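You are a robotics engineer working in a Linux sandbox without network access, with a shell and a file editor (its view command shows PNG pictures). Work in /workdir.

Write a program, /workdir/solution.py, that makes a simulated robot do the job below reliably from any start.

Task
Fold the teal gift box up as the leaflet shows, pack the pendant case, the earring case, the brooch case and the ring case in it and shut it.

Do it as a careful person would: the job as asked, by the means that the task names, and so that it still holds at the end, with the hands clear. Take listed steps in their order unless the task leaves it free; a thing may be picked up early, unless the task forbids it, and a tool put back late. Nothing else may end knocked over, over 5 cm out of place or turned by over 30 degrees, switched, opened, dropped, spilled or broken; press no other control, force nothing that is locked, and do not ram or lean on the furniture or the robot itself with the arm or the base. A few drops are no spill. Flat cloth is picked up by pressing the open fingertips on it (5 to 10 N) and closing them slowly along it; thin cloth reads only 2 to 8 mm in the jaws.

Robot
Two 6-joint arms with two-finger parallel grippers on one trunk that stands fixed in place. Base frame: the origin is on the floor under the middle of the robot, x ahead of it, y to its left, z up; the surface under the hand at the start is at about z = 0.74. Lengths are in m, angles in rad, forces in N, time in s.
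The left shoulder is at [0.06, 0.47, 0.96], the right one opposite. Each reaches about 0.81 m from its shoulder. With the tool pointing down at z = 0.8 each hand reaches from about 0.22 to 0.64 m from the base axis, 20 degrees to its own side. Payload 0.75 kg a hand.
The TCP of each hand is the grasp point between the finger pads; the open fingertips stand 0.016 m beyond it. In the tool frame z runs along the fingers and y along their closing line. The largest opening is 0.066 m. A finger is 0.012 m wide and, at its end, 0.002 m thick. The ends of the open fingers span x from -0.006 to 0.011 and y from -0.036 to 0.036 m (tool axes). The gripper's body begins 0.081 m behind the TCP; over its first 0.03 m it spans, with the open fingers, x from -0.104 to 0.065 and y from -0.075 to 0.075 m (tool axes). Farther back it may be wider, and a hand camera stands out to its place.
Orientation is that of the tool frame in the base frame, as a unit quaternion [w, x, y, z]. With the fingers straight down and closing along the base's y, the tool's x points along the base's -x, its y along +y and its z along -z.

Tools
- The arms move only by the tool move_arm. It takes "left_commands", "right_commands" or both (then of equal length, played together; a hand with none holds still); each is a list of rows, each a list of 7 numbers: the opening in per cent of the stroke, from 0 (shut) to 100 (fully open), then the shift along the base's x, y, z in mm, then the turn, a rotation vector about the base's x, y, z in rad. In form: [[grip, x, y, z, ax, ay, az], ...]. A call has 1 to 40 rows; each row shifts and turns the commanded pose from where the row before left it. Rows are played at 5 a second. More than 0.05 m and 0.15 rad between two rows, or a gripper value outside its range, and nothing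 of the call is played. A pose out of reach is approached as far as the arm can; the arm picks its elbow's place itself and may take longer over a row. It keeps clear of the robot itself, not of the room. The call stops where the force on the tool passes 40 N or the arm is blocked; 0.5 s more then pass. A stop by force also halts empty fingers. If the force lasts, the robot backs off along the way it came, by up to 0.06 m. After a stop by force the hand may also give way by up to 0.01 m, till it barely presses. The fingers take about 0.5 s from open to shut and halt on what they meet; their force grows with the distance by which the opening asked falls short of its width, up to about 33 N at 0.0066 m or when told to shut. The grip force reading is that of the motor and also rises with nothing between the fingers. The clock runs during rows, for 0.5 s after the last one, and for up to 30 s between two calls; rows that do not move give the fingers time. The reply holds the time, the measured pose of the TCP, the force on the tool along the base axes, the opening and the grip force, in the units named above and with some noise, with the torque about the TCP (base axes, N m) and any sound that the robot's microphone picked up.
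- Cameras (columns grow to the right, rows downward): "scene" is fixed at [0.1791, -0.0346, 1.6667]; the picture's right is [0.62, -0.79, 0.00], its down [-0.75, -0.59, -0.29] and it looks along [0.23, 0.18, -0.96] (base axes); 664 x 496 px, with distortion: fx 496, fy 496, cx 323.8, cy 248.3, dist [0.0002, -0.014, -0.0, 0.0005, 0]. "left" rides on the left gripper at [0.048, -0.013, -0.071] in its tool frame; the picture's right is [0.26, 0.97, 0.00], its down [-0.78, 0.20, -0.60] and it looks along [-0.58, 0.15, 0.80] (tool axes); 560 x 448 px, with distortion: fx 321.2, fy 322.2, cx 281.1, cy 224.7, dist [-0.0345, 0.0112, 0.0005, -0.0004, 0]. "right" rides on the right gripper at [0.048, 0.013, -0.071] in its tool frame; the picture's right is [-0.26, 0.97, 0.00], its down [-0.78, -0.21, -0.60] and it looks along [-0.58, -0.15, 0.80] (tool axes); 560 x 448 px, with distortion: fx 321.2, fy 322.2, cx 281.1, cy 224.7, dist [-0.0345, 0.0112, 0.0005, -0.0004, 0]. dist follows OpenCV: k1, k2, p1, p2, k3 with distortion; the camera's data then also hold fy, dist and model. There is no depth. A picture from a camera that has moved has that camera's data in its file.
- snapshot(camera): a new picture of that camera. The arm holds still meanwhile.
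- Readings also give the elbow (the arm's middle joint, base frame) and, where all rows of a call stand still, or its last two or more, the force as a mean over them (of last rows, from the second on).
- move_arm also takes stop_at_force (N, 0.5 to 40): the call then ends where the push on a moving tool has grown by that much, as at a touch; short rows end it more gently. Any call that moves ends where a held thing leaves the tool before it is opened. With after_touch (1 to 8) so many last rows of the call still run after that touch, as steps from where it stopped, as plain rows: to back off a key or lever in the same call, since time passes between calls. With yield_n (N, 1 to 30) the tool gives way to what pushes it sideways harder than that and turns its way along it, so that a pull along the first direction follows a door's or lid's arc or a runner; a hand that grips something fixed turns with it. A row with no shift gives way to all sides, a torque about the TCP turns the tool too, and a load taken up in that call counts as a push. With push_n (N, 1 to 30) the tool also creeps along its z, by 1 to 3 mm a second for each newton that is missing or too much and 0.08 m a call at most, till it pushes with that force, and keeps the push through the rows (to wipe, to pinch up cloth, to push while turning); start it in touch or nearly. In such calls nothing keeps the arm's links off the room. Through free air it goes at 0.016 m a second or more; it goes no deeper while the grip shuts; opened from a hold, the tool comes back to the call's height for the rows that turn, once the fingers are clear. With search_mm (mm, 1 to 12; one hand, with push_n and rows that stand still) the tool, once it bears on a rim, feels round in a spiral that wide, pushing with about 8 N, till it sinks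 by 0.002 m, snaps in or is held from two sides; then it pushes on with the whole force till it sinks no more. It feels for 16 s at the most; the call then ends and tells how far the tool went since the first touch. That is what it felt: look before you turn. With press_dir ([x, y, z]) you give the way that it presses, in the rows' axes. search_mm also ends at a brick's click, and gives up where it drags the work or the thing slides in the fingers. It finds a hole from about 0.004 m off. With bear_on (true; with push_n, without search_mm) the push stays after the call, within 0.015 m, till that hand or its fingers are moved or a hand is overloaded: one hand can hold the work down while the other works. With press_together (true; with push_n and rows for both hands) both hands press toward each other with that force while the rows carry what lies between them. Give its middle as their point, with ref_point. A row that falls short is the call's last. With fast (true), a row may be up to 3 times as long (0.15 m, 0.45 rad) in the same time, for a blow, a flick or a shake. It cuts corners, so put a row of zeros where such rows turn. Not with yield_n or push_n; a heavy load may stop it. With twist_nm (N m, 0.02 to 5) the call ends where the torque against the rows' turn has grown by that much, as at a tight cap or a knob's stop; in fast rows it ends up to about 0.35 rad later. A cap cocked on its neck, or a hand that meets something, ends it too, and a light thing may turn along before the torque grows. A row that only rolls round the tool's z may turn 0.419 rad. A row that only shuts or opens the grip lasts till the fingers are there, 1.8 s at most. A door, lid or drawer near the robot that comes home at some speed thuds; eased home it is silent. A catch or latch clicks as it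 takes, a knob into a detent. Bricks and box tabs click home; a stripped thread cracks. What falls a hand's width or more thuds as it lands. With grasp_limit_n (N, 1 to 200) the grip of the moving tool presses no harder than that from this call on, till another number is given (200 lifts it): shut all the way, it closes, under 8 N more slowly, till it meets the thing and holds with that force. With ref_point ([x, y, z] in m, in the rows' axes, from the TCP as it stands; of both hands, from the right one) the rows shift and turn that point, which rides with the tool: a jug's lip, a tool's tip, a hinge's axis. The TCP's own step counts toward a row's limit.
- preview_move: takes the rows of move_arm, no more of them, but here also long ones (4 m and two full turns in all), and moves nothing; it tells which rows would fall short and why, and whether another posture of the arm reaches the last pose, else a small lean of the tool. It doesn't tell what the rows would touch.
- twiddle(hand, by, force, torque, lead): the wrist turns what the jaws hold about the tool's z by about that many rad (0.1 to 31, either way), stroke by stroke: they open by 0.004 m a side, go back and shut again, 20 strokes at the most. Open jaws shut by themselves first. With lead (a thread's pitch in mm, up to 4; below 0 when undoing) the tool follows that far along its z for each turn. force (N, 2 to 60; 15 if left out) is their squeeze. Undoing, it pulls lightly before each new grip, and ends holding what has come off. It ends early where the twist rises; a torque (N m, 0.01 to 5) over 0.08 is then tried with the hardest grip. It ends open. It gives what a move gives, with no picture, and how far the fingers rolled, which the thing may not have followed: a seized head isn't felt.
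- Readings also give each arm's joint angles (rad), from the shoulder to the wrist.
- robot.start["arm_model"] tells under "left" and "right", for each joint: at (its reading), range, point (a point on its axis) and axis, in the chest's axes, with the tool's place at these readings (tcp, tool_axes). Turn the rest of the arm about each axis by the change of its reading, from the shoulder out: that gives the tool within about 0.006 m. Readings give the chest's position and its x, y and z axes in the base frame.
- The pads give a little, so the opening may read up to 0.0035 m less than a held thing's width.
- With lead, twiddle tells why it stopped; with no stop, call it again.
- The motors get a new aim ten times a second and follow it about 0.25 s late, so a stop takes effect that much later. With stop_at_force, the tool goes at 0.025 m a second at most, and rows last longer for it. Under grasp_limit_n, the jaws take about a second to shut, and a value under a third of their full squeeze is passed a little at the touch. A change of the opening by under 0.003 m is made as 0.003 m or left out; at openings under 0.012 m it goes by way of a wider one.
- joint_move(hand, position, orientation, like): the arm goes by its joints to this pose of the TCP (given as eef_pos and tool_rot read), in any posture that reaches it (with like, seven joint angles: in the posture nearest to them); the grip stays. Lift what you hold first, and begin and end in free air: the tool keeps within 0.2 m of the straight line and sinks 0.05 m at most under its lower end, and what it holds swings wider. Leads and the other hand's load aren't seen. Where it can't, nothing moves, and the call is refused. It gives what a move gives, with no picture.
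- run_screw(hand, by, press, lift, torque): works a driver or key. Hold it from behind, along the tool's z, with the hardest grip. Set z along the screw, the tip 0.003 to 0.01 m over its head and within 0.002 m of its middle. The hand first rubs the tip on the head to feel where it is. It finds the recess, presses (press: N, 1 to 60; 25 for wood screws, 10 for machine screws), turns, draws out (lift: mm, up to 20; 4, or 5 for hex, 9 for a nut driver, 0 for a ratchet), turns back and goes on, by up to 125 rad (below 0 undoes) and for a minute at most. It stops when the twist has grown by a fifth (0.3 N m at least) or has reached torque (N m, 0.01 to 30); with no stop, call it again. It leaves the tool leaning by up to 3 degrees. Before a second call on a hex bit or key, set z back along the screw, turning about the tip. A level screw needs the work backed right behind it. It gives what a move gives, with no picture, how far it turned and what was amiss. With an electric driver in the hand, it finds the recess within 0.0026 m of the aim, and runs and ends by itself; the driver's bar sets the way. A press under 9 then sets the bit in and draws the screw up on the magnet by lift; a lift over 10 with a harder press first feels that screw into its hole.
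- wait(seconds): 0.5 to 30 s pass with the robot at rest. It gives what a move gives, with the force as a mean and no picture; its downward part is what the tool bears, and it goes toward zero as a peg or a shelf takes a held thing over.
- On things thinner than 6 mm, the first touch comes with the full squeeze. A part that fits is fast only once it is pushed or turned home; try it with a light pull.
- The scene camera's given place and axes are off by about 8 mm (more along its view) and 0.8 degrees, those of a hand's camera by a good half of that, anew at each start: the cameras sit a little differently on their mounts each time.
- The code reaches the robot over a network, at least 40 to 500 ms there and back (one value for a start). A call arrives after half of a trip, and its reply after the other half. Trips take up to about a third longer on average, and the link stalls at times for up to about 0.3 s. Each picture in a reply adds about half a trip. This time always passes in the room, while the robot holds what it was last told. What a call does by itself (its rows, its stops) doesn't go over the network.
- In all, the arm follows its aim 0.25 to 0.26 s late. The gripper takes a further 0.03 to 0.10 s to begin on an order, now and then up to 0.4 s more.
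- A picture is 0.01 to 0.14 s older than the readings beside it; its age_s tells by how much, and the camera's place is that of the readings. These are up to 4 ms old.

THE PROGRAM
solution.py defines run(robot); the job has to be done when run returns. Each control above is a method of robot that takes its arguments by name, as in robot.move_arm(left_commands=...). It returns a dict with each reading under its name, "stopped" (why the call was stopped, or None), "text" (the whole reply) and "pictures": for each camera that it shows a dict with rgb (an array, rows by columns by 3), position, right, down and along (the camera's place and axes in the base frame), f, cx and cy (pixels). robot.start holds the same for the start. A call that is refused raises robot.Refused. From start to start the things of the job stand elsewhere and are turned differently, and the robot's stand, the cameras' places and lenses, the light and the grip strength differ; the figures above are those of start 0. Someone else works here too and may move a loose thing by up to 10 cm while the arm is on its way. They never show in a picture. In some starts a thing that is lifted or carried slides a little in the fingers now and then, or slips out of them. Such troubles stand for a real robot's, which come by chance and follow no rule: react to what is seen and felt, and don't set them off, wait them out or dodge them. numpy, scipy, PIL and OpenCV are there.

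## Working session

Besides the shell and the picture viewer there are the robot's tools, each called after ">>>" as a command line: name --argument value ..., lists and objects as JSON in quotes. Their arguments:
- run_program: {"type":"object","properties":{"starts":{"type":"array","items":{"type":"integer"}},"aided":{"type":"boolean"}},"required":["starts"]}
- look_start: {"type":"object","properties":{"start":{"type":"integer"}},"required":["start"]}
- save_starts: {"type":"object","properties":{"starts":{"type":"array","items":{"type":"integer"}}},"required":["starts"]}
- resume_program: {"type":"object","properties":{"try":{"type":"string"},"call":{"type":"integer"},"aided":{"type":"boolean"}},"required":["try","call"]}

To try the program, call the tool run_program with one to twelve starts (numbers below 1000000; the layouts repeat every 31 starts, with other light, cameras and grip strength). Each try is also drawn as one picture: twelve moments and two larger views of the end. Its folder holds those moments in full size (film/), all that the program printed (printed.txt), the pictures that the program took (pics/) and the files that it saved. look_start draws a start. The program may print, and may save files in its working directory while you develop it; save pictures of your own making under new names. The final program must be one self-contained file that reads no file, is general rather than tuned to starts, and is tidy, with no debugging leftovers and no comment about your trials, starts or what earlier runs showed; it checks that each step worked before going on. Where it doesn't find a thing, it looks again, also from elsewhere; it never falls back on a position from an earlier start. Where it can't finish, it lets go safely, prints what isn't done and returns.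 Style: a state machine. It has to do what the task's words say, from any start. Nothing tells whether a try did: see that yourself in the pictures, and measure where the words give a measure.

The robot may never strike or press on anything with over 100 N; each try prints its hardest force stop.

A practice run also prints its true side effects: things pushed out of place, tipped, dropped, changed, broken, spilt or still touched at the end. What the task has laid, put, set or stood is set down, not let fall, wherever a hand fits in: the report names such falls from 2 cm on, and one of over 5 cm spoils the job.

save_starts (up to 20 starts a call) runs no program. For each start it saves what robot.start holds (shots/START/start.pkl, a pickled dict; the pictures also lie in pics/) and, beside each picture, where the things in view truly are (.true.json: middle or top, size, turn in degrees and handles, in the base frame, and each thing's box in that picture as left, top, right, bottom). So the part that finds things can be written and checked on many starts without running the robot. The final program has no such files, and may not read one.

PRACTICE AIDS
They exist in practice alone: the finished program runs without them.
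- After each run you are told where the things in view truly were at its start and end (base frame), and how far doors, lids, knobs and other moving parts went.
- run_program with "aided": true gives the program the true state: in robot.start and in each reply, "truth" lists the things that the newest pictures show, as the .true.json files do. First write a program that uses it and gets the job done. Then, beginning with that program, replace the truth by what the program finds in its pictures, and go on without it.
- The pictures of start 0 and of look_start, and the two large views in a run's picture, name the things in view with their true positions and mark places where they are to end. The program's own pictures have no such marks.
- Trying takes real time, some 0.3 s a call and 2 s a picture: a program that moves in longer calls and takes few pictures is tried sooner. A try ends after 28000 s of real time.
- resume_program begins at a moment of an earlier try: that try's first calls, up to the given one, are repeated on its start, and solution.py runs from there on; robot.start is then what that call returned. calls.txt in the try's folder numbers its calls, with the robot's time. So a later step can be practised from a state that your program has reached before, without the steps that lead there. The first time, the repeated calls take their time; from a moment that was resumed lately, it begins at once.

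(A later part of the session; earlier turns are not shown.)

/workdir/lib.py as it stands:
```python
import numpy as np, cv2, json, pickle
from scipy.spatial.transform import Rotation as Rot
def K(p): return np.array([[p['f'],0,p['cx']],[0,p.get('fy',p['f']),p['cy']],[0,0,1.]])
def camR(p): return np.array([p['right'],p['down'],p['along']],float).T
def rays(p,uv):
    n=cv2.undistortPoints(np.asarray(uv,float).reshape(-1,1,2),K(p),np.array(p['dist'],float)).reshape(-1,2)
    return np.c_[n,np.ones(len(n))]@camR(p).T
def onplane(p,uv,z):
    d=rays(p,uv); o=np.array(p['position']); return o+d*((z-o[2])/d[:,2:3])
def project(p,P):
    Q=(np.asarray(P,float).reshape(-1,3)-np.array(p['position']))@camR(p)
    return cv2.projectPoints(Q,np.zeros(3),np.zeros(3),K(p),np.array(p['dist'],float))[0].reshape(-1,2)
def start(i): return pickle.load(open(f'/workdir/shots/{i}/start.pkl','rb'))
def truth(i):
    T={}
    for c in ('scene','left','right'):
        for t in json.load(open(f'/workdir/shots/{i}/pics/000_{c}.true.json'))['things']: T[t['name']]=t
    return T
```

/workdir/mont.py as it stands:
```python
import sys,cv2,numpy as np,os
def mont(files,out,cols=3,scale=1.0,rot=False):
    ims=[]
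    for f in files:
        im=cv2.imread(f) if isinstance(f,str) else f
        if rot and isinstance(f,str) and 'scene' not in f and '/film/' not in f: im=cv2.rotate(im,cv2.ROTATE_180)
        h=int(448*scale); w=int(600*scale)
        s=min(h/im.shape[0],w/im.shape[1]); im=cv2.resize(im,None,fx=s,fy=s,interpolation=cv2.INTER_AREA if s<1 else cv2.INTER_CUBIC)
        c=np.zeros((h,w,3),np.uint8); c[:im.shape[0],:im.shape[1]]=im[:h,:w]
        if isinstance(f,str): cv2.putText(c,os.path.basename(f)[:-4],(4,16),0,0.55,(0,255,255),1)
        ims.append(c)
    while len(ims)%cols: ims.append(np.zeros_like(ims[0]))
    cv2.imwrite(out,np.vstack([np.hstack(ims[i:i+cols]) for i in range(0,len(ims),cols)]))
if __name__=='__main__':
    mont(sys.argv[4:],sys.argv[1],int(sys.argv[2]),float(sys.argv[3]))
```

View /workdir/v/a.png

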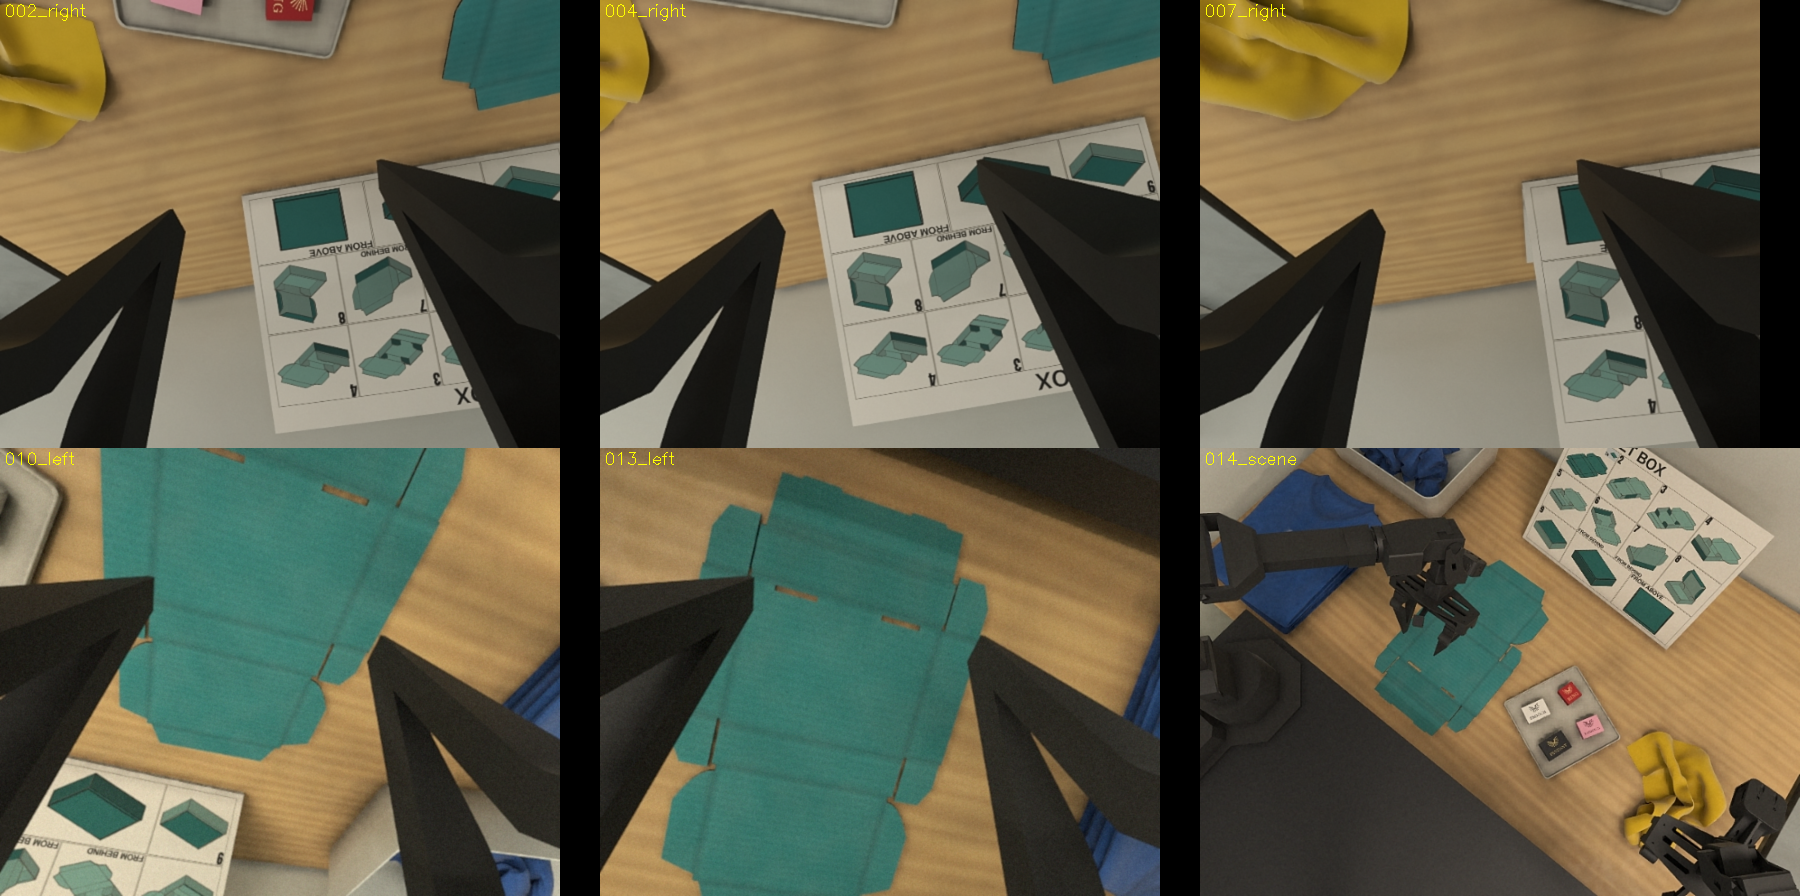

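```bash
cd /workdir; cat > kin.py <<'E'
import numpy as np
from scipy.spatial.transform import Rotation as Rot
def rot(axis,a): return Rot.from_rotvec(np.asarray(axis,float)/np.linalg.norm(axis)*a).as_matrix()
def q2R(q): return Rot.from_quat([q[1],q[2],q[3],q[0]]).as_matrix()
def fk_model(m,q,chest=(0,0,0.96)):
    R=np.eye(3); t=np.zeros(3); pts=[]
    for i in range(7):
        pts.append(R@np.array(m['point'][i])+t+chest)
        if np.linalg.norm(m['axis'][i])<0.5: continue
        r=rot(m['axis'][i],q[i]-m['at'][i]); p=np.array(m['point'][i])
        t=t+R@(p-r@p); R=R@r
    axes=[]
    return R@np.array(m['tcp'])+t+chest, R@np.array(m['tool_axes']).T, pts
E
python3 -c "
from lib import *; from kin import *
np.set_printoptions(precision=4,suppress=True)
for i in (0,1,5):
  s=start(i)
  for h in ('left','right'):
    m=s['arm_model'][h]
    p,R,pts=fk_model(m,np.zeros(7)); print(h,p,R.ravel(),np.array(pts).ravel())
    p,R,pts=fk_model(m,s[h+'_joint angles']); print(p,s[h+'_eef_pos'])
    c=s['pictures'][h]; Rt=q2R(s[h+'_tool_rot']); print(Rt.T@(c['position']-np.array(s[h+'_eef_pos'])),(Rt.T@camR(c)).T.ravel(),c['cx'],c['cy'],c['dist'])
"
```

```text
left [0.1194 0.47   1.7598] [ 1.      0.0006 -0.0008 -0.0007  1.      0.      0.0008 -0.      1.    ] [0.06   0.47   0.9119 0.06   0.47   0.96   0.06   0.47   0.96   0.1195
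 0.47   1.26   0.1195 0.47   1.46   0.1195 0.47   1.5599 0.1194 0.47
 1.6647]
[0.385  0.2467 0.9719] [0.3851, 0.2467, 0.9722]
[ 0.0468 -0.012  -0.0709] [ 0.2556  0.9667  0.0001 -0.7765  0.2053 -0.5958 -0.576   0.1521  0.8031] 281.1 224.7 [-0.0345  0.0112  0.0005 -0.0004  0.    ]
right [ 0.1195 -0.47    1.7597] [ 1.     -0.0008 -0.0008  0.0008  1.      0.      0.0008 -0.      1.    ] [ 0.06   -0.47    0.912   0.06   -0.47    0.96    0.06   -0.47    0.96
  0.1196 -0.47    1.26    0.1196 -0.47    1.4599  0.1195 -0.47    1.5599
  0.1195 -0.47    1.6648]
[ 0.336  -0.1113  0.9939] [0.3363, -0.1109, 0.9938]
[ 0.0487  0.0131 -0.071 ] [-0.2555  0.9668 -0.0005 -0.777  -0.2056 -0.5949 -0.5752 -0.1516  0.8037] 281.1 224.7 [-0.0345  0.0112  0.0005 -0.0004  0.    ]
left [0.1194 0.47   1.7598] [ 1.      0.0008 -0.0009 -0.0008  1.     -0.      0.0009  0.      1.    ] [0.06   0.47   0.912  0.06   0.47   0.96   0.06   0.47   0.96   0.1195
 0.47   1.26   0.1195 0.47   1.46   0.1195 0.47   1.56   0.1195 0.47
 1.6647]
[0.2871 0.0409 1.0721] [0.2874, 0.0409, 1.0722]
[ 0.0496 -0.0124 -0.071 ] [ 0.2542  0.9672 -0.0004 -0.7751  0.2034 -0.5981 -0.5784  0.1524  0.8014] 281.1 224.7 [-0.0345  0.0112  0.0005 -0.0004  0.    ]
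right [ 0.1195 -0.4701  1.7597] [ 1.     -0.0009 -0.0008  0.0009  1.     -0.      0.0008  0.      1.    ] [ 0.06   -0.47    0.9119  0.06   -0.47    0.96    0.06   -0.47    0.96
  0.1195 -0.4701  1.26    0.1195 -0.47    1.4599  0.1195 -0.47    1.56
  0.1195 -0.4701  1.6647]
[ 0.3276 -0.2603  1.068 ] [0.3276, -0.2598, 1.0682]
[ 0.0478  0.0114 -0.071 ] [-0.2571  0.9664 -0.0026 -0.775  -0.2078 -0.5967 -0.5772 -0.1514  0.8025] 281.1 224.7 [-0.0345  0.0112  0.0005 -0.0004  0.    ]
left [0.1196 0.4699 1.7597] [ 1.      0.0006 -0.0008 -0.0007  1.     -0.      0.0008  0.      1.    ] [0.06   0.47   0.9119 0.06   0.47   0.96   0.06   0.47   0.96   0.1196
 0.47   1.26   0.1197 0.47   1.46   0.1197 0.47   1.56   0.1197 0.4699
 1.6647]
[0.3459 0.236  1.0312] [0.3462, 0.236, 1.0315]
[ 0.0494 -0.0132 -0.0709] [ 0.256   0.9666 -0.0019 -0.7766  0.2045 -0.5958 -0.5754  0.1541  0.8032] 281.1 224.7 [-0.0345  0.0112  0.0005 -0.0004  0.    ]
right [ 0.1195 -0.47    1.7597] [ 1.     -0.0009 -0.0008  0.0009  1.     -0.      0.0008  0.      1.    ] [ 0.06   -0.47    0.912   0.06   -0.47    0.96    0.06   -0.47    0.96
  0.1195 -0.47    1.26    0.1196 -0.47    1.46    0.1196 -0.4701  1.56
  0.1195 -0.47    1.6647]
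[ 0.3388 -0.1016  1.0377] [0.3392, -0.1018, 1.0372]
[ 0.0477  0.0118 -0.0708] [-0.2549  0.967   0.0006 -0.7764 -0.2042 -0.5963 -0.5764 -0.1524  0.8028] 281.1 224.7 [-0.0345  0.0112  0.0005 -0.0004  0.    ]
```

```bash
cd /workdir; cat >> kin.py <<'E'
def Rz(a): c,s=np.cos(a),np.sin(a); return np.array([[c,-s,0],[s,c,0],[0,0,1.]])
def Ry(a): c,s=np.cos(a),np.sin(a); return np.array([[c,0,s],[0,1.,0],[-s,0,c]])
def Rx(a): c,s=np.cos(a),np.sin(a); return np.array([[1.,0,0],[0,c,-s],[0,s,c]])
SH={'left':np.array([0.06,0.47,0.96]),'right':np.array([0.06,-0.47,0.96])}
SG={'left':-1,'right':1}
LO=np.array([-3.05433,-1.81514,0.03491,-3.05433,-1.8326,-3.05433]); HI=np.array([3.05433,1.22173,3.10669,3.05433,2.19911,3.05433])
def fk(h,q):
    s=SG[h]; R=Rz(s*q[0])@Ry(q[1]); e=SH[h]+R@[0.05955,0,0.3]; R=R@Ry(q[2]); w=e+R@[0,0,0.3]
    R=R@Rz(s*q[3])@Ry(q[4])@Rz(s*q[5]); return w+R@[0,0,0.1998],R,e,w
def ik(h,p,R,flip=False):
    s=SG[h]; w=np.array(p)-0.1998*R[:,2]-SH[h]; a=np.arctan2(w[1],w[0]); r=np.hypot(w[0],w[1]); d=np.hypot(r,w[2])
    L1=np.hypot(0.05955,0.3); off=np.arctan2(0.05955,0.3); c=(d*d-L1*L1-0.09)/(0.6*L1)
    if abs(c)>1: return None
    b=np.arccos(c); t=np.arctan2(r,w[2])-np.arctan2(0.3*np.sin(b),L1+0.3*np.cos(b))
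    q2=t-off; q3=b+off; M=(Rz(a)@Ry(q2+q3)).T@R
    q5=np.arccos(np.clip(M[2,2],-1,1)); q4=np.arctan2(M[1,2],M[0,2]); q6=np.arctan2(M[2,1],-M[2,0])
    if flip: q5=-q5; q4=q4-np.sign(q4)*np.pi; q6=q6-np.sign(q6)*np.pi
    return np.array([s*a,q2,q3,s*q4,q5,s*q6])
def margin(q): return -1 if q is None else float(np.min(np.minimum(q-LO,HI-q)))
D=np.diag([-1.,1,-1])
def ori(yaw,pitch=0,roll=0): return Rz(np.radians(yaw))@Ry(-np.radians(pitch))@D@Rz(np.radians(roll))
E
python3 -c "
from lib import *; from kin import *
np.set_printoptions(precision=3,suppress=True)
s=start(0)
for h in ('left','right'): print(ik(h,s[h+'_eef_pos'],q2R(s[h+'_tool_rot'])),s[h+'_joint angles'])
for p in ([0.62,0.2,0.88],[0.62,0.1,0.88],[0.6,0.0,0.88],[0.66,0.2,0.95]):
  for pit in (40,60,80): print(p,pit,ik('left',p,ori(-20,pit)),ik('right',p,ori(20,pit)))
"
```

```text
[ 0.602  0.159  1.663 -0.001  1.332  0.603] [0.602, 0.159, 0.0, 1.665, 0.0, 1.33, 0.6]
[ 0.915  0.344  1.322 -0.001  1.489  0.915] [0.915, 0.344, 0.0, 1.323, 0.0, 1.491, 0.915]
[0.62, 0.2, 0.88] 40 [ 0.475  0.633  1.399 -0.199  0.422  0.278] None
[0.62, 0.2, 0.88] 60 [ 0.488  0.606  1.662 -2.521  0.207  2.601] None
[0.62, 0.2, 0.88] 80 [ 0.495  0.706  1.765 -2.926  0.735  3.006] None
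[0.62, 0.1, 0.88] 40 [ 0.639  0.821  1.046 -0.321  0.621  0.488] None
[0.62, 0.1, 0.88] 60 [ 0.664  0.756  1.367 -1.596  0.271  1.758] None
[0.62, 0.1, 0.88] 80 [ 0.679  0.831  1.486 -2.578  0.64   2.732] None
[0.6, 0.0, 0.88] 40 [ 0.793  1.145  0.414 -0.343  0.962  0.551] [ 0.793  1.145  0.414 -0.343  0.962  0.551]
[0.6, 0.0, 0.88] 60 [ 0.828  0.944  0.994 -1.126  0.458  1.336] [ 0.828  0.944  0.994 -1.126  0.458  1.336]
[0.6, 0.0, 0.88] 80 [ 0.848  0.989  1.146 -2.161  0.603  2.348] [ 0.848  0.989  1.146 -2.161  0.603  2.348]
[0.66, 0.2, 0.95] 40 [ 0.441  0.679  1.07  -0.092  0.699  0.14 ] None
[0.66, 0.2, 0.95] 60 [ 0.449  0.581  1.432 -0.803  0.121  0.849] None
[0.66, 0.2, 0.95] 80 [ 0.454  0.628  1.6   -2.921  0.491  2.964] None
```

```bash
cd /workdir; cat > dev0.py <<'E'
import cv2
class Arms:
    def __init__(s,robot):
        s.r=robot; st=robot.start; s.last=st
        s.cmd={h:[np.array(st[h+'_eef_pos']),q2R(st[h+'_tool_rot'])] for h in ('left','right')}
        s.g={'left':100,'right':100}
    def go(s,h,p=None,R=None,g=None,step=0.03,**kw):
        if g is not None: s.g[h]=g
        p=s.cmd[h][0] if p is None else np.array(p,float); R=s.cmd[h][1] if R is None else R
        dp=p-s.cmd[h][0]; dr=Rot.from_matrix(R@s.cmd[h][1].T).as_rotvec()
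        n=int(max(1,np.ceil(np.linalg.norm(dp)/step),np.ceil(np.linalg.norm(dr)/0.12)))
        r=s.r.move_arm(**{h+'_commands':[[s.g[h],*(dp/n*1000),*(dr/n)]]*n},**kw)
        s.cmd[h]=[p,R]; s.last=r
        ex=[l for l in r['text'].split('\n') if not any(l.startswith(k) for k in ('clock','left_','right_','chest','left joints','right joints'))]
        print(h,'cmd',np.round(p,4),'got',r[h+'_eef_pos'],'F',r[h+'_ft_force'],'w',r[h+'_gripper_width'],r['stopped'],ex)
        return r
E
cat > t.py <<'E'
def run(robot):
    A=Arms(robot)
    A.go('right',[0.3,-0.3,1.0],ori(0,0))
    for p in ([0.66,0.22,0.97],[0.66,0.12,0.97],[0.62,0.02,0.95],[0.6,0.02,0.88],[0.62,0.12,0.88],[0.64,0.22,0.88]):
        A.go('left',p,ori(-15,42)); robot.snapshot(camera='left')
E
cat kin.py dev0.py t.py > solution.py; python3 -c "
from kin import *
for p in ([0.66,0.22,0.97],[0.66,0.12,0.97],[0.62,0.02,0.95],[0.6,0.02,0.88],[0.62,0.12,0.88],[0.64,0.22,0.88]): print(ik('left',p,ori(-15,42)))"
```

```text
[ 0.42903475  0.61756873  1.12616692 -0.17816701  0.6795865   0.2639638 ]
[ 0.59018885  0.86443921  0.67614638 -0.27600592  0.91393069  0.41925635]
None
[ 0.79088636  1.01897836  0.67909253 -0.47065357  0.84022497  0.73719933]
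[ 0.63189038  0.77566146  1.1491885  -0.4663734   0.56836095  0.68195382]
[ 0.44568611  0.65776611  1.37056636 -0.31451142  0.40662375  0.42768636]
```

>>> run_program --starts '[0]'

```text
start 0: the program ran to its end; ended at 16 s after 13 calls; force stops 0; side effects: none; picture: runs/004_start0/film.png
truly, at the start (base frame, m): teal gift box middle [0.368, 0.236, 0.741], turned -91.0 degrees; pendant case middle [0.354, -0.055, 0.752], turned -20.0 degrees; teal gift box inside top [0.369, 0.236, 0.743], turned -91.0 degrees; earring case middle [0.428, -0.088, 0.752], turned -30.0 degrees; brooch case middle [0.386, 0.018, 0.752], turned -27.0 degrees; ring case middle [0.461, -0.015, 0.752], turned -16.0 degrees; teal gift box back wall middle [0.454, 0.235, 0.741], turned to -0.0 degrees (shut 90.0, open 0.0); teal gift box left side middle [0.369, 0.343, 0.741], turned to 0.0 degrees (shut 90.0, open 0.0); teal gift box front wall middle [0.281, 0.237, 0.741], turned to -0.0 degrees (shut 90.0, open 0.0); teal gift box right side middle [0.366, 0.13, 0.741], turned to 0.0 degrees (shut 90.0, open 0.0); teal gift box left back ear middle [0.455, 0.342, 0.741], turned to 0.0 degrees (shut 90.0, open 0.0); teal gift box wall top middle [0.257, 0.238, 0.741], turned to -0.0 degrees (shut 90.0, open 0.0); teal gift box right back ear middle [0.452, 0.129, 0.741], turned to 0.0 degrees (shut 90.0, open 0.0); order tray middle [0.406, -0.035, 0.744], turned -24.0 degrees; teal gift box left front ear middle [0.281, 0.344, 0.741], turned to -0.0 degrees (shut 90.0, open 0.0); teal gift box lid middle [0.536, 0.235, 0.741], turned to -0.0 degrees (shut 90.0, open 0.0)
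truly, at the end (base frame, m): teal gift box middle [0.368, 0.236, 0.741], turned -91.0 degrees; pendant case middle [0.354, -0.055, 0.752], turned -20.0 degrees; teal gift box inside top [0.369, 0.236, 0.743], turned -91.0 degrees; earring case middle [0.428, -0.088, 0.752], turned -30.0 degrees; brooch case middle [0.386, 0.018, 0.752], turned -27.0 degrees; ring case middle [0.461, -0.015, 0.752], turned -16.0 degrees; teal gift box lid flap middle [0.613, 0.234, 0.741], turned to 0.0 degrees (shut 90.0, open 0.0); teal gift box lid middle [0.536, 0.235, 0.741], turned to -0.0 degrees (shut 90.0, open 0.0); teal gift box right lid wing middle [0.537, 0.138, 0.741], turned to 0.0 degrees (shut 90.0, open 0.0); teal gift box left lid wing middle [0.539, 0.331, 0.741], turned to 0.0 degrees (shut 90.0, open 0.0); box leaflet middle [0.788, 0.077, 0.873], turned -95.0 degrees; teal gift box back wall middle [0.454, 0.235, 0.741], turned to -0.0 degrees (shut 90.0, open 0.0); teal gift box right back ear middle [0.452, 0.129, 0.741], turned to 0.0 degrees (shut 90.0, open 0.0); teal gift box left back ear middle [0.455, 0.342, 0.741], turned to 0.0 degrees (shut 90.0, open 0.0); polishing cloth middle [0.408, -0.297, 0.756], its own corners [[0.324, -0.263, 0.741], [0.304, -0.345, 0.742], [0.474, -0.295, 0.741], [0.445, -0.172, 0.741]], 32% lying open; teal gift box right side middle [0.366, 0.13, 0.741], turned to 0.0 degrees (shut 90.0, open 0.0)
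truly, parts that move: teal gift box back wall turns from 90 (shut) to 0 (open) degrees: -0 at the start, -0 to -0 on the way, -0 at the end; teal gift box left side turns from 90 (shut) to 0 (open) degrees: 0 at the start, 0 to 0 on the way, 0 at the end; teal gift box front wall turns from 90 (shut) to 0 (open) degrees: -0 at the start, -0 to -0 on the way, -0 at the end; teal gift box right side turns from 90 (shut) to 0 (open) degrees: 0 at the start, 0 to 0 on the way, 0 at the end; teal gift box left back ear turns from 90 (shut) to 0 (open) degrees: 0 at the start, 0 to 0 on the way, 0 at the end; teal gift box wall top turns from 90 (shut) to 0 (open) degrees: -0 at the start, -0 to -0 on the way, -0 at the end; teal gift box right back ear turns from 90 (shut) to 0 (open) degrees: 0 at the start, 0 to 0 on the way, 0 at the end; teal gift box left front ear turns from 90 (shut) to 0 (open) degrees: -0 at the start, -0 to -0 on the way, -0 at the end
right cmd [ 0.3 -0.3  1. ] got [0.3016, -0.2977, 1.0022] F [4.1, 3.6, 0.8] w 0.066 None []
left cmd [0.66 0.22 0.97] got [0.6557, 0.218, 0.9662] F [-8.1, 3.9, -0.8] w 0.066 None []
left cmd [0.66 0.12 0.97] got [0.6587, 0.1214, 0.9656] F [-9.4, 6.6, -1.5] w 0.066 None []
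left cmd [0.62 0.02 0.95] got [0.6268, 0.0401, 0.9473] F [-2.9, 2.1, 0.6] w 0.066 None ['left hand out of reach, approached as far as the arm can: row 4 (row 4: the arm is stretched; short by 0.02 m and 0.0 rad)']
left cmd [0.6  0.02 0.88] got [0.6031, 0.0437, 0.8492] F [9.5, -7.8, -3.7] w 0.066 None []
left cmd [0.62 0.12 0.88] got [0.6214, 0.1411, 0.8565] F [7.2, -5.2, -2.3] w 0.066 None []
left cmd [0.64 0.22 0.88] got [0.6438, 0.2377, 0.8577] F [8.2, -3.7, -2.3] w 0.066 None []
```

```bash
cd /workdir; python3 -c "
from mont import *; import glob
mont(sorted(glob.glob('runs/004_start0/pics/*left.png'))[1:],'v/a.png',3,1.1,True)"
```

```text
(no output)
```

View /workdir/v/a.png

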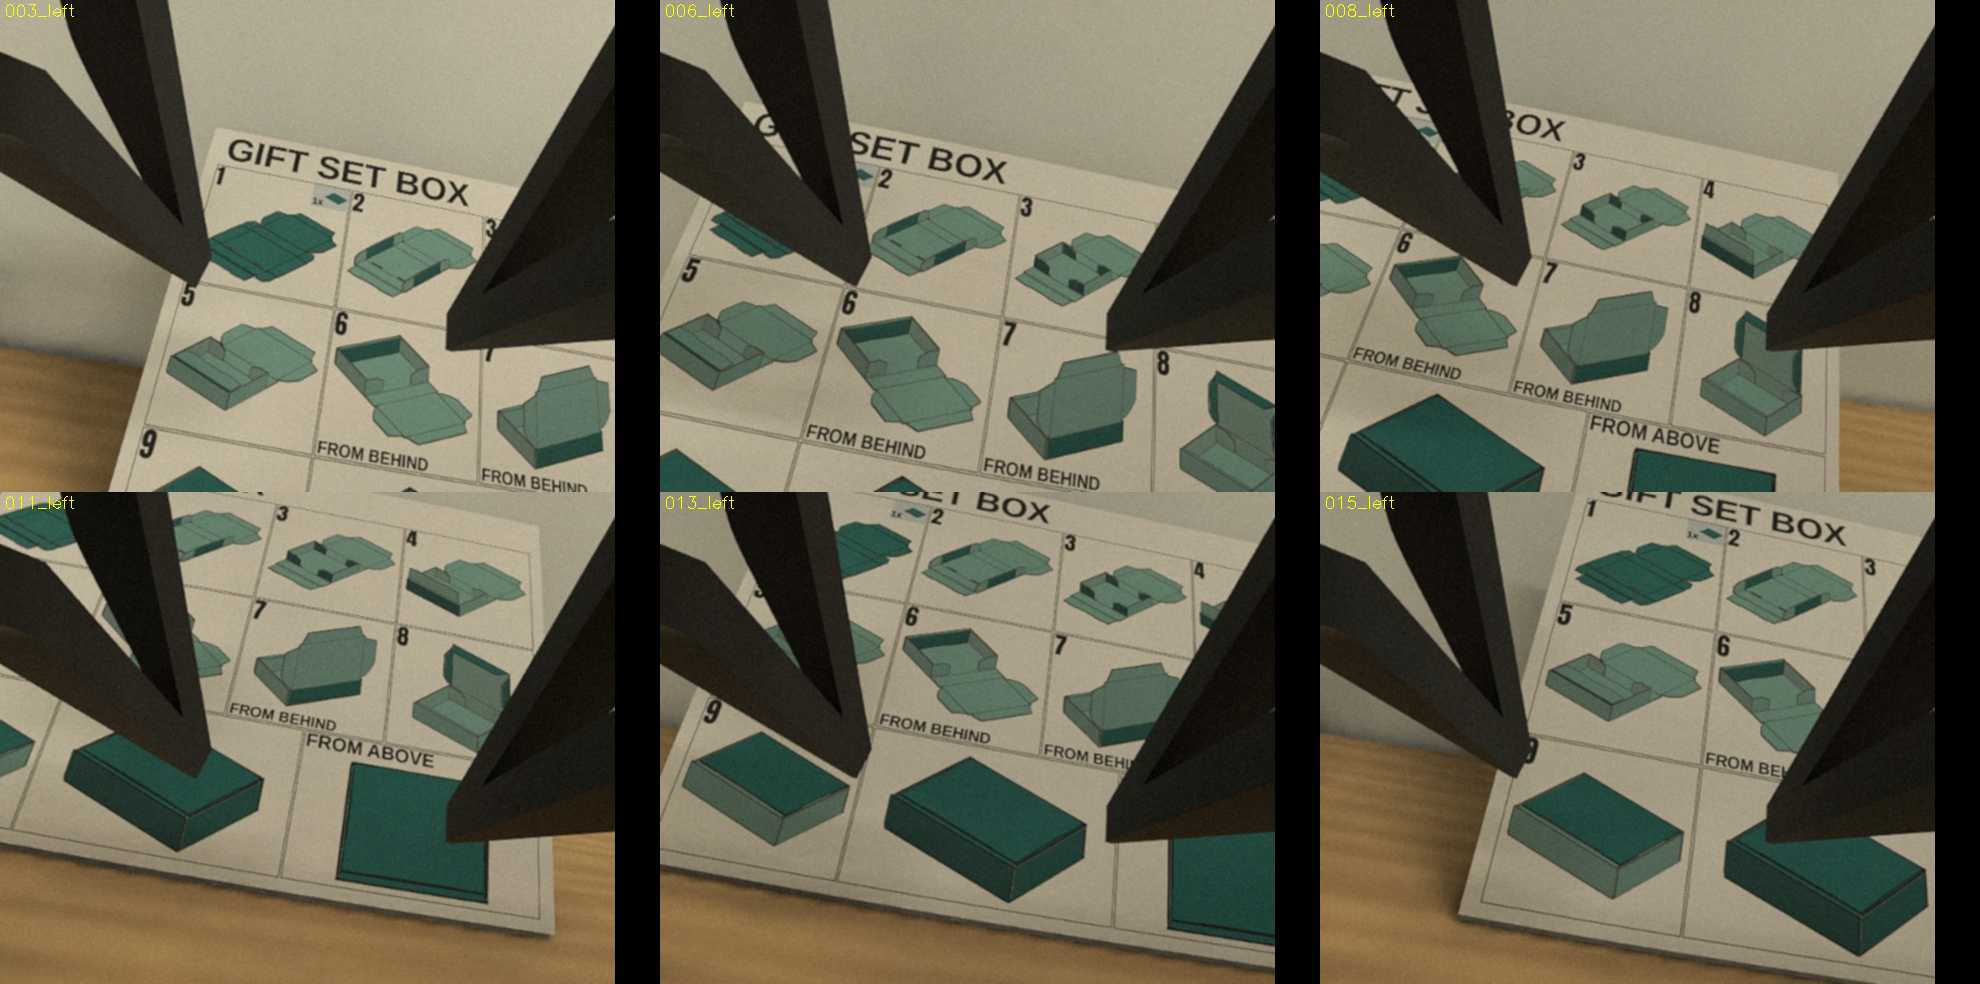

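```bash
cd /workdir; python3 -c "
import cv2,numpy as np
def crop(f,x,y):
    im=cv2.rotate(cv2.imread('runs/004_start0/pics/'+f),cv2.ROTATE_180); x=int(x/1.1);y=int(y/1.1)
    im=cv2.copyMakeBorder(im,100,100,100,100,0)
    return cv2.convertScaleAbs(cv2.resize(im[y+100-65:y+100+65,x+100-80:x+100+80],None,fx=3.1,fy=3.1,interpolation=cv2.INTER_CUBIC),alpha=1.4)
c=[crop('003_left.png',410,260),crop('008_left.png',305,215),crop('011_left.png',465,90),crop('003_left.png',240,365),crop('006_left.png',250,370),crop('006_left.png',410,410),crop('008_left.png',430,375),crop('015_left.png',275,343)]
cv2.imwrite('v/a.png',np.vstack([np.hstack(c[:4]),np.hstack(c[4:])]))"
```

```text
(no output)
```

View /workdir/v/a.png

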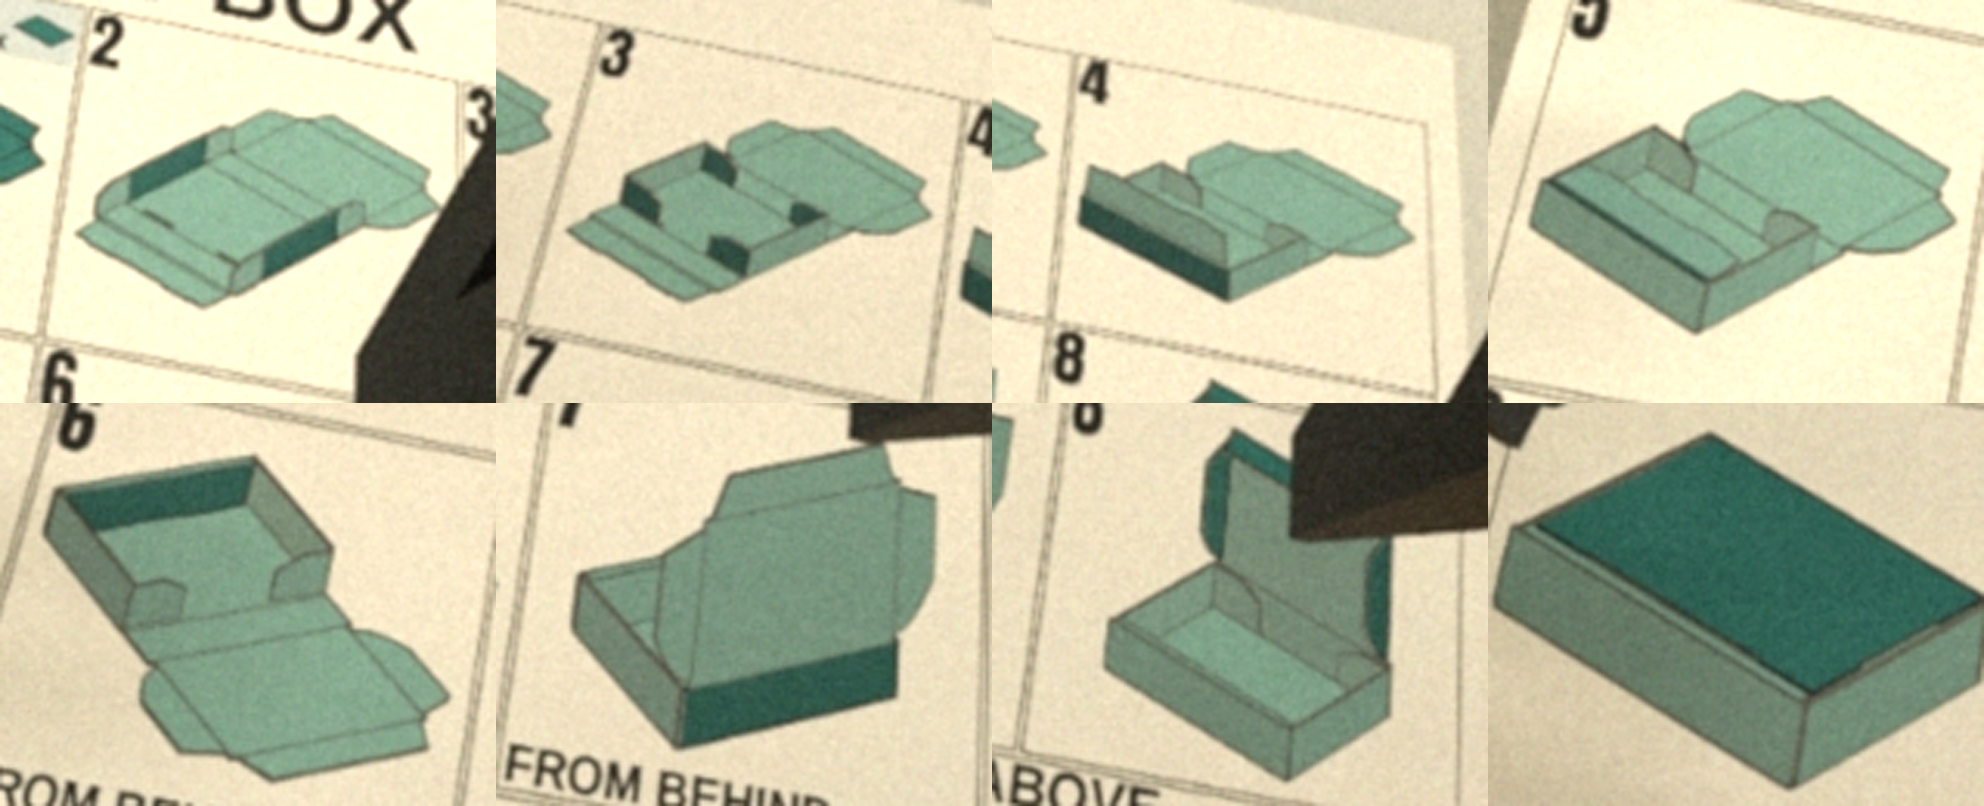

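```bash
cd /workdir; cat > dev0.py <<'E'
import cv2, pickle
np.set_printoptions(precision=4,suppress=True,linewidth=200)
class Arms:
    def __init__(s,robot):
        s.r=robot; st=robot.start; s.last=st; s.log=[]; s.quiet=False; s.lines=[]
        s.cmd={h:[np.array(st[h+'_eef_pos']),q2R(st[h+'_tool_rot'])] for h in ('left','right')}
        s.g={'left':100,'right':100}
    def say(s,*a):
        t=' '.join(str(x) for x in a); open('log.txt','a').write(t+'\n')
    def go(s,h,p=None,R=None,g=None,step=0.03,still=0,**kw):
        if g is not None: s.g[h]=g
        p=s.cmd[h][0] if p is None else np.array(p,float); R=s.cmd[h][1] if R is None else R
        dp=p-s.cmd[h][0]; dr=Rot.from_matrix(R@s.cmd[h][1].T).as_rotvec()
        n=int(max(1,np.ceil(np.linalg.norm(dp)/step),np.ceil(np.linalg.norm(dr)/0.12)))
        r=s.r.move_arm(**{h+'_commands':[[s.g[h],*(dp/n*1000),*(dr/n)]]*n+[[s.g[h],0,0,0,0,0,0]]*still},**kw)
        s.cmd[h]=[p,R]; s.last=r
        ex=[l for l in r['text'].split('\n') if not any(l.startswith(k) for k in ('clock','left_','right_','chest','left joints','right joints'))]
        s.say(h[0],'cmd',np.round(p*1000,1),'err',np.round((r[h+'_eef_pos']-p)*1000,1),'F',r[h+'_ft_force'],'w',r[h+'_gripper_width'],r['stopped'] or '',ex or '')
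        return r
    def snap(s,c):
        r=s.r.snapshot(camera=c); s.log.append((c,r,s.last,{h:list(v) for h,v in s.cmd.items()})); return r
    def save(s): pickle.dump(s.log,open('log.pkl','wb'))
E
cat > t.py <<'E'
def run(robot):
    A=Arms(robot)
    A.go('right',[0.3,-0.3,1.0],ori(0,0))
    L=[([0.33,0.236,0.95],ori(0,-35)),([0.42,0.236,0.90],ori(0,-35)),([0.52,0.236,0.88],ori(0,-25)),([0.30,0.236,0.84],ori(0,-35)),([0.36,0.30,0.84],ori(0,-20)),([0.36,0.16,0.84],ori(0,-20)),
       ([0.40,0.236,0.90],ori(0,0)),([0.40,0.236,0.80],ori(0,0)),([0.40,0.236,0.85],ori(-45,0)),([0.40,0.15,0.85],ori(-90,0)),([0.40,0.15,0.85],ori(-90,20)),([0.45,0.1,0.85],ori(-60,20)),
       ([0.37,0.3,0.85],ori(-90,-25)),([0.37,0.3,0.85],ori(0,0)),([0.37,0.3,0.85],ori(70,0)),([0.52,0.3,0.85],ori(45,0)),([0.56,0.236,0.85],ori(0,0)),([0.40,0.236,0.90],ori(0,0))]
    for p,R in L:
        A.say(ik('left',p,R)); 
        if margin(ik('left',p,R))<0.05: continue
        A.go('left',p,R,still=2); r=A.snap('left')
    print(r.keys())
    A.go('left',[0.35,0.45,1.0],ori(0,0))
    for p,R in [([0.36,0.0,0.9],ori(90,10)),([0.36,0.1,0.85],ori(60,25)),([0.36,0.15,0.85],ori(65,40)),([0.3,0.1,0.85],ori(90,20))]:
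        if margin(ik('right',p,R))<0.05: continue
        A.go('right',p,R,still=2); A.snap('right')
    A.save()
E
cat kin.py dev0.py t.py > solution.py
```

```text
(no output)
```

>>> run_program --starts '[0]' --aided true

```text
start 0: the program ran to its end; ended at 69 s after 46 calls; force stops 0; side effects: none; picture: runs/005_start0/film.png
truly, at the start (base frame, m): teal gift box middle [0.368, 0.236, 0.741], turned -91.0 degrees; pendant case middle [0.354, -0.055, 0.752], turned -20.0 degrees; teal gift box inside top [0.369, 0.236, 0.743], turned -91.0 degrees; earring case middle [0.428, -0.088, 0.752], turned -30.0 degrees; brooch case middle [0.386, 0.018, 0.752], turned -27.0 degrees; ring case middle [0.461, -0.015, 0.752], turned -16.0 degrees; teal gift box back wall middle [0.454, 0.235, 0.741], turned to -0.0 degrees (shut 90.0, open 0.0); teal gift box left side middle [0.369, 0.343, 0.741], turned to 0.0 degrees (shut 90.0, open 0.0); teal gift box front wall middle [0.281, 0.237, 0.741], turned to -0.0 degrees (shut 90.0, open 0.0); teal gift box right side middle [0.366, 0.13, 0.741], turned to 0.0 degrees (shut 90.0, open 0.0); teal gift box left back ear middle [0.455, 0.342, 0.741], turned to 0.0 degrees (shut 90.0, open 0.0); teal gift box wall top middle [0.257, 0.238, 0.741], turned to -0.0 degrees (shut 90.0, open 0.0); teal gift box right back ear middle [0.452, 0.129, 0.741], turned to 0.0 degrees (shut 90.0, open 0.0); order tray middle [0.406, -0.035, 0.744], turned -24.0 degrees; teal gift box left front ear middle [0.281, 0.344, 0.741], turned to -0.0 degrees (shut 90.0, open 0.0); teal gift box lid middle [0.536, 0.235, 0.741], turned to -0.0 degrees (shut 90.0, open 0.0)
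truly, at the end (base frame, m): teal gift box middle [0.368, 0.236, 0.741], turned -91.0 degrees; pendant case middle [0.354, -0.055, 0.752], turned -20.0 degrees; teal gift box inside top [0.369, 0.236, 0.743], turned -91.0 degrees; earring case middle [0.428, -0.088, 0.752], turned -30.0 degrees; brooch case middle [0.386, 0.018, 0.752], turned -27.0 degrees; ring case middle [0.461, -0.015, 0.752], turned -16.0 degrees; teal gift box right front ear middle [0.278, 0.131, 0.741], turned to -0.0 degrees (shut 90.0, open 0.0); teal gift box right side middle [0.366, 0.13, 0.741], turned to 0.0 degrees (shut 90.0, open 0.0); teal gift box front wall middle [0.281, 0.237, 0.741], turned to -0.0 degrees (shut 90.0, open 0.0); teal gift box wall top middle [0.257, 0.238, 0.741], turned to -0.0 degrees (shut 90.0, open 0.0); teal gift box inner wall middle [0.234, 0.238, 0.741], turned to 0.0 degrees (shut 90.0, open 0.0); teal gift box right back ear middle [0.452, 0.129, 0.741], turned to 0.0 degrees (shut 90.0, open 0.0); order tray middle [0.406, -0.035, 0.744], turned -24.0 degrees; teal gift box back wall middle [0.454, 0.235, 0.741], turned to -0.0 degrees (shut 90.0, open 0.0); teal gift box left front ear middle [0.281, 0.344, 0.741], turned to -0.0 degrees (shut 90.0, open 0.0); teal gift box right lid wing middle [0.537, 0.138, 0.741], turned to 0.0 degrees (shut 90.0, open 0.0)
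truly, parts that move: teal gift box back wall turns from 90 (shut) to 0 (open) degrees: -0 at the start, -0 to -0 on the way, -0 at the end; teal gift box left side turns from 90 (shut) to 0 (open) degrees: 0 at the start, 0 to 0 on the way, 0 at the end; teal gift box front wall turns from 90 (shut) to 0 (open) degrees: -0 at the start, -0 to -0 on the way, -0 at the end; teal gift box right side turns from 90 (shut) to 0 (open) degrees: 0 at the start, 0 to 0 on the way, 0 at the end; teal gift box left back ear turns from 90 (shut) to 0 (open) degrees: 0 at the start, 0 to 0 on the way, 0 at the end; teal gift box wall top turns from 90 (shut) to 0 (open) degrees: -0 at the start, -0 to -0 on the way, -0 at the end; teal gift box right back ear turns from 90 (shut) to 0 (open) degrees: 0 at the start, 0 to 0 on the way, 0 at the end; teal gift box left front ear turns from 90 (shut) to 0 (open) degrees: -0 at the start, -0 to -0 on the way, -0 at the end
dict_keys(['stopped', 'text', 'taken', 'truth', 'pictures'])
```

```bash
cd /workdir; ls runs/005_start0; grep cmd runs/005_start0/log.txt; python3 -c "
from mont import *; import glob
f=sorted(glob.glob('runs/005_start0/pics/*t.png'))[2:]
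mont(f[:8]+f[-4:],'v/a.png',4,0.8)"
```

```text
calls.txt
film
film.png
log.pkl
log.txt
pics
printed.txt
solution.py
r cmd [ 300. -300. 1000.] err [1.5 1.8 1.9] F [3.4, 2.7, 2.8] w 0.066  
l cmd [330. 236. 950.] err [-1.3  0.   4.5] F [-5.7, 3.0, -0.6] w 0.066  
l cmd [420. 236. 900.] err [-3.  -0.8  2. ] F [-6.3, 2.9, 0.0] w 0.066  
l cmd [520. 236. 880.] err [-1.4 -0.3  1. ] F [-12.1, 4.8, -0.4] w 0.066  
l cmd [300. 236. 840.] err [-1.4  2.6 -7.4] F [5.3, -3.2, -2.8] w 0.066  
l cmd [360. 300. 840.] err [-3.6  0.2 -4.8] F [5.0, -1.6, -1.7] w 0.066  
l cmd [360. 160. 840.] err [0.9 3.2 2. ] F [-4.6, 4.1, 0.3] w 0.066  
l cmd [400. 236. 900.] err [ -0.9  -0.4 -11.6] F [4.8, -4.8, -0.9] w 0.066  
l cmd [400. 236. 800.] err [ 1.6 -1.6  8.5] F [1.4, -1.0, 1.9] w 0.066  
l cmd [400. 236. 850.] err [ -6.7   4.2 -12.2] F [2.4, -1.6, -2.7] w 0.066  
l cmd [400. 150. 850.] err [-0.9  5.4  0.4] F [-4.8, 5.5, 0.9] w 0.066  
l cmd [400. 150. 850.] err [ -3.1   2.  -12.9] F [4.9, -3.1, -1.5] w 0.066  
l cmd [450. 100. 850.] err [-3.5  4.  -0.5] F [-5.3, 4.8, 0.7] w 0.066  
l cmd [370. 300. 850.] err [-3.3  1.4 -6.3] F [5.0, -3.1, -3.0] w 0.066  
l cmd [370. 300. 850.] err [-3.1  0.7 -4.1] F [5.9, -3.0, -1.5] w 0.066  
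l cmd [370. 300. 850.] err [-4.1  1.6 -3.6] F [-0.1, -0.8, -2.1] w 0.066  
l cmd [520. 300. 850.] err [-3.6 -1.8  2.6] F [-6.1, 2.0, 0.5] w 0.066  
l cmd [560. 236. 850.] err [-3.9  2.3 -1.3] F [-8.5, 3.2, 0.5] w 0.066  
l cmd [400. 236. 900.] err [-2.6  1.1 -7.8] F [5.7, -4.1, -0.3] w 0.066  
l cmd [ 350.  450. 1000.] err [ 2.7 -2.  -3. ] F [4.3, -1.5, 0.7] w 0.066  
r cmd [360.   0. 900.] err [-2.1 -4.2  2.8] F [-4.8, -7.9, -0.9] w 0.066  
r cmd [360. 100. 850.] err [-2.2 -4.1  0.7] F [-3.6, -9.0, 0.6] w 0.066  
r cmd [360. 150. 850.] err [ 2.  -1.6  3.5] F [1.5, 2.9, 1.3] w 0.066  
r cmd [300. 100. 850.] err [ -1.1  -9.3 -26.7] F [1.2, 1.0, -2.6] w 0.066  
```

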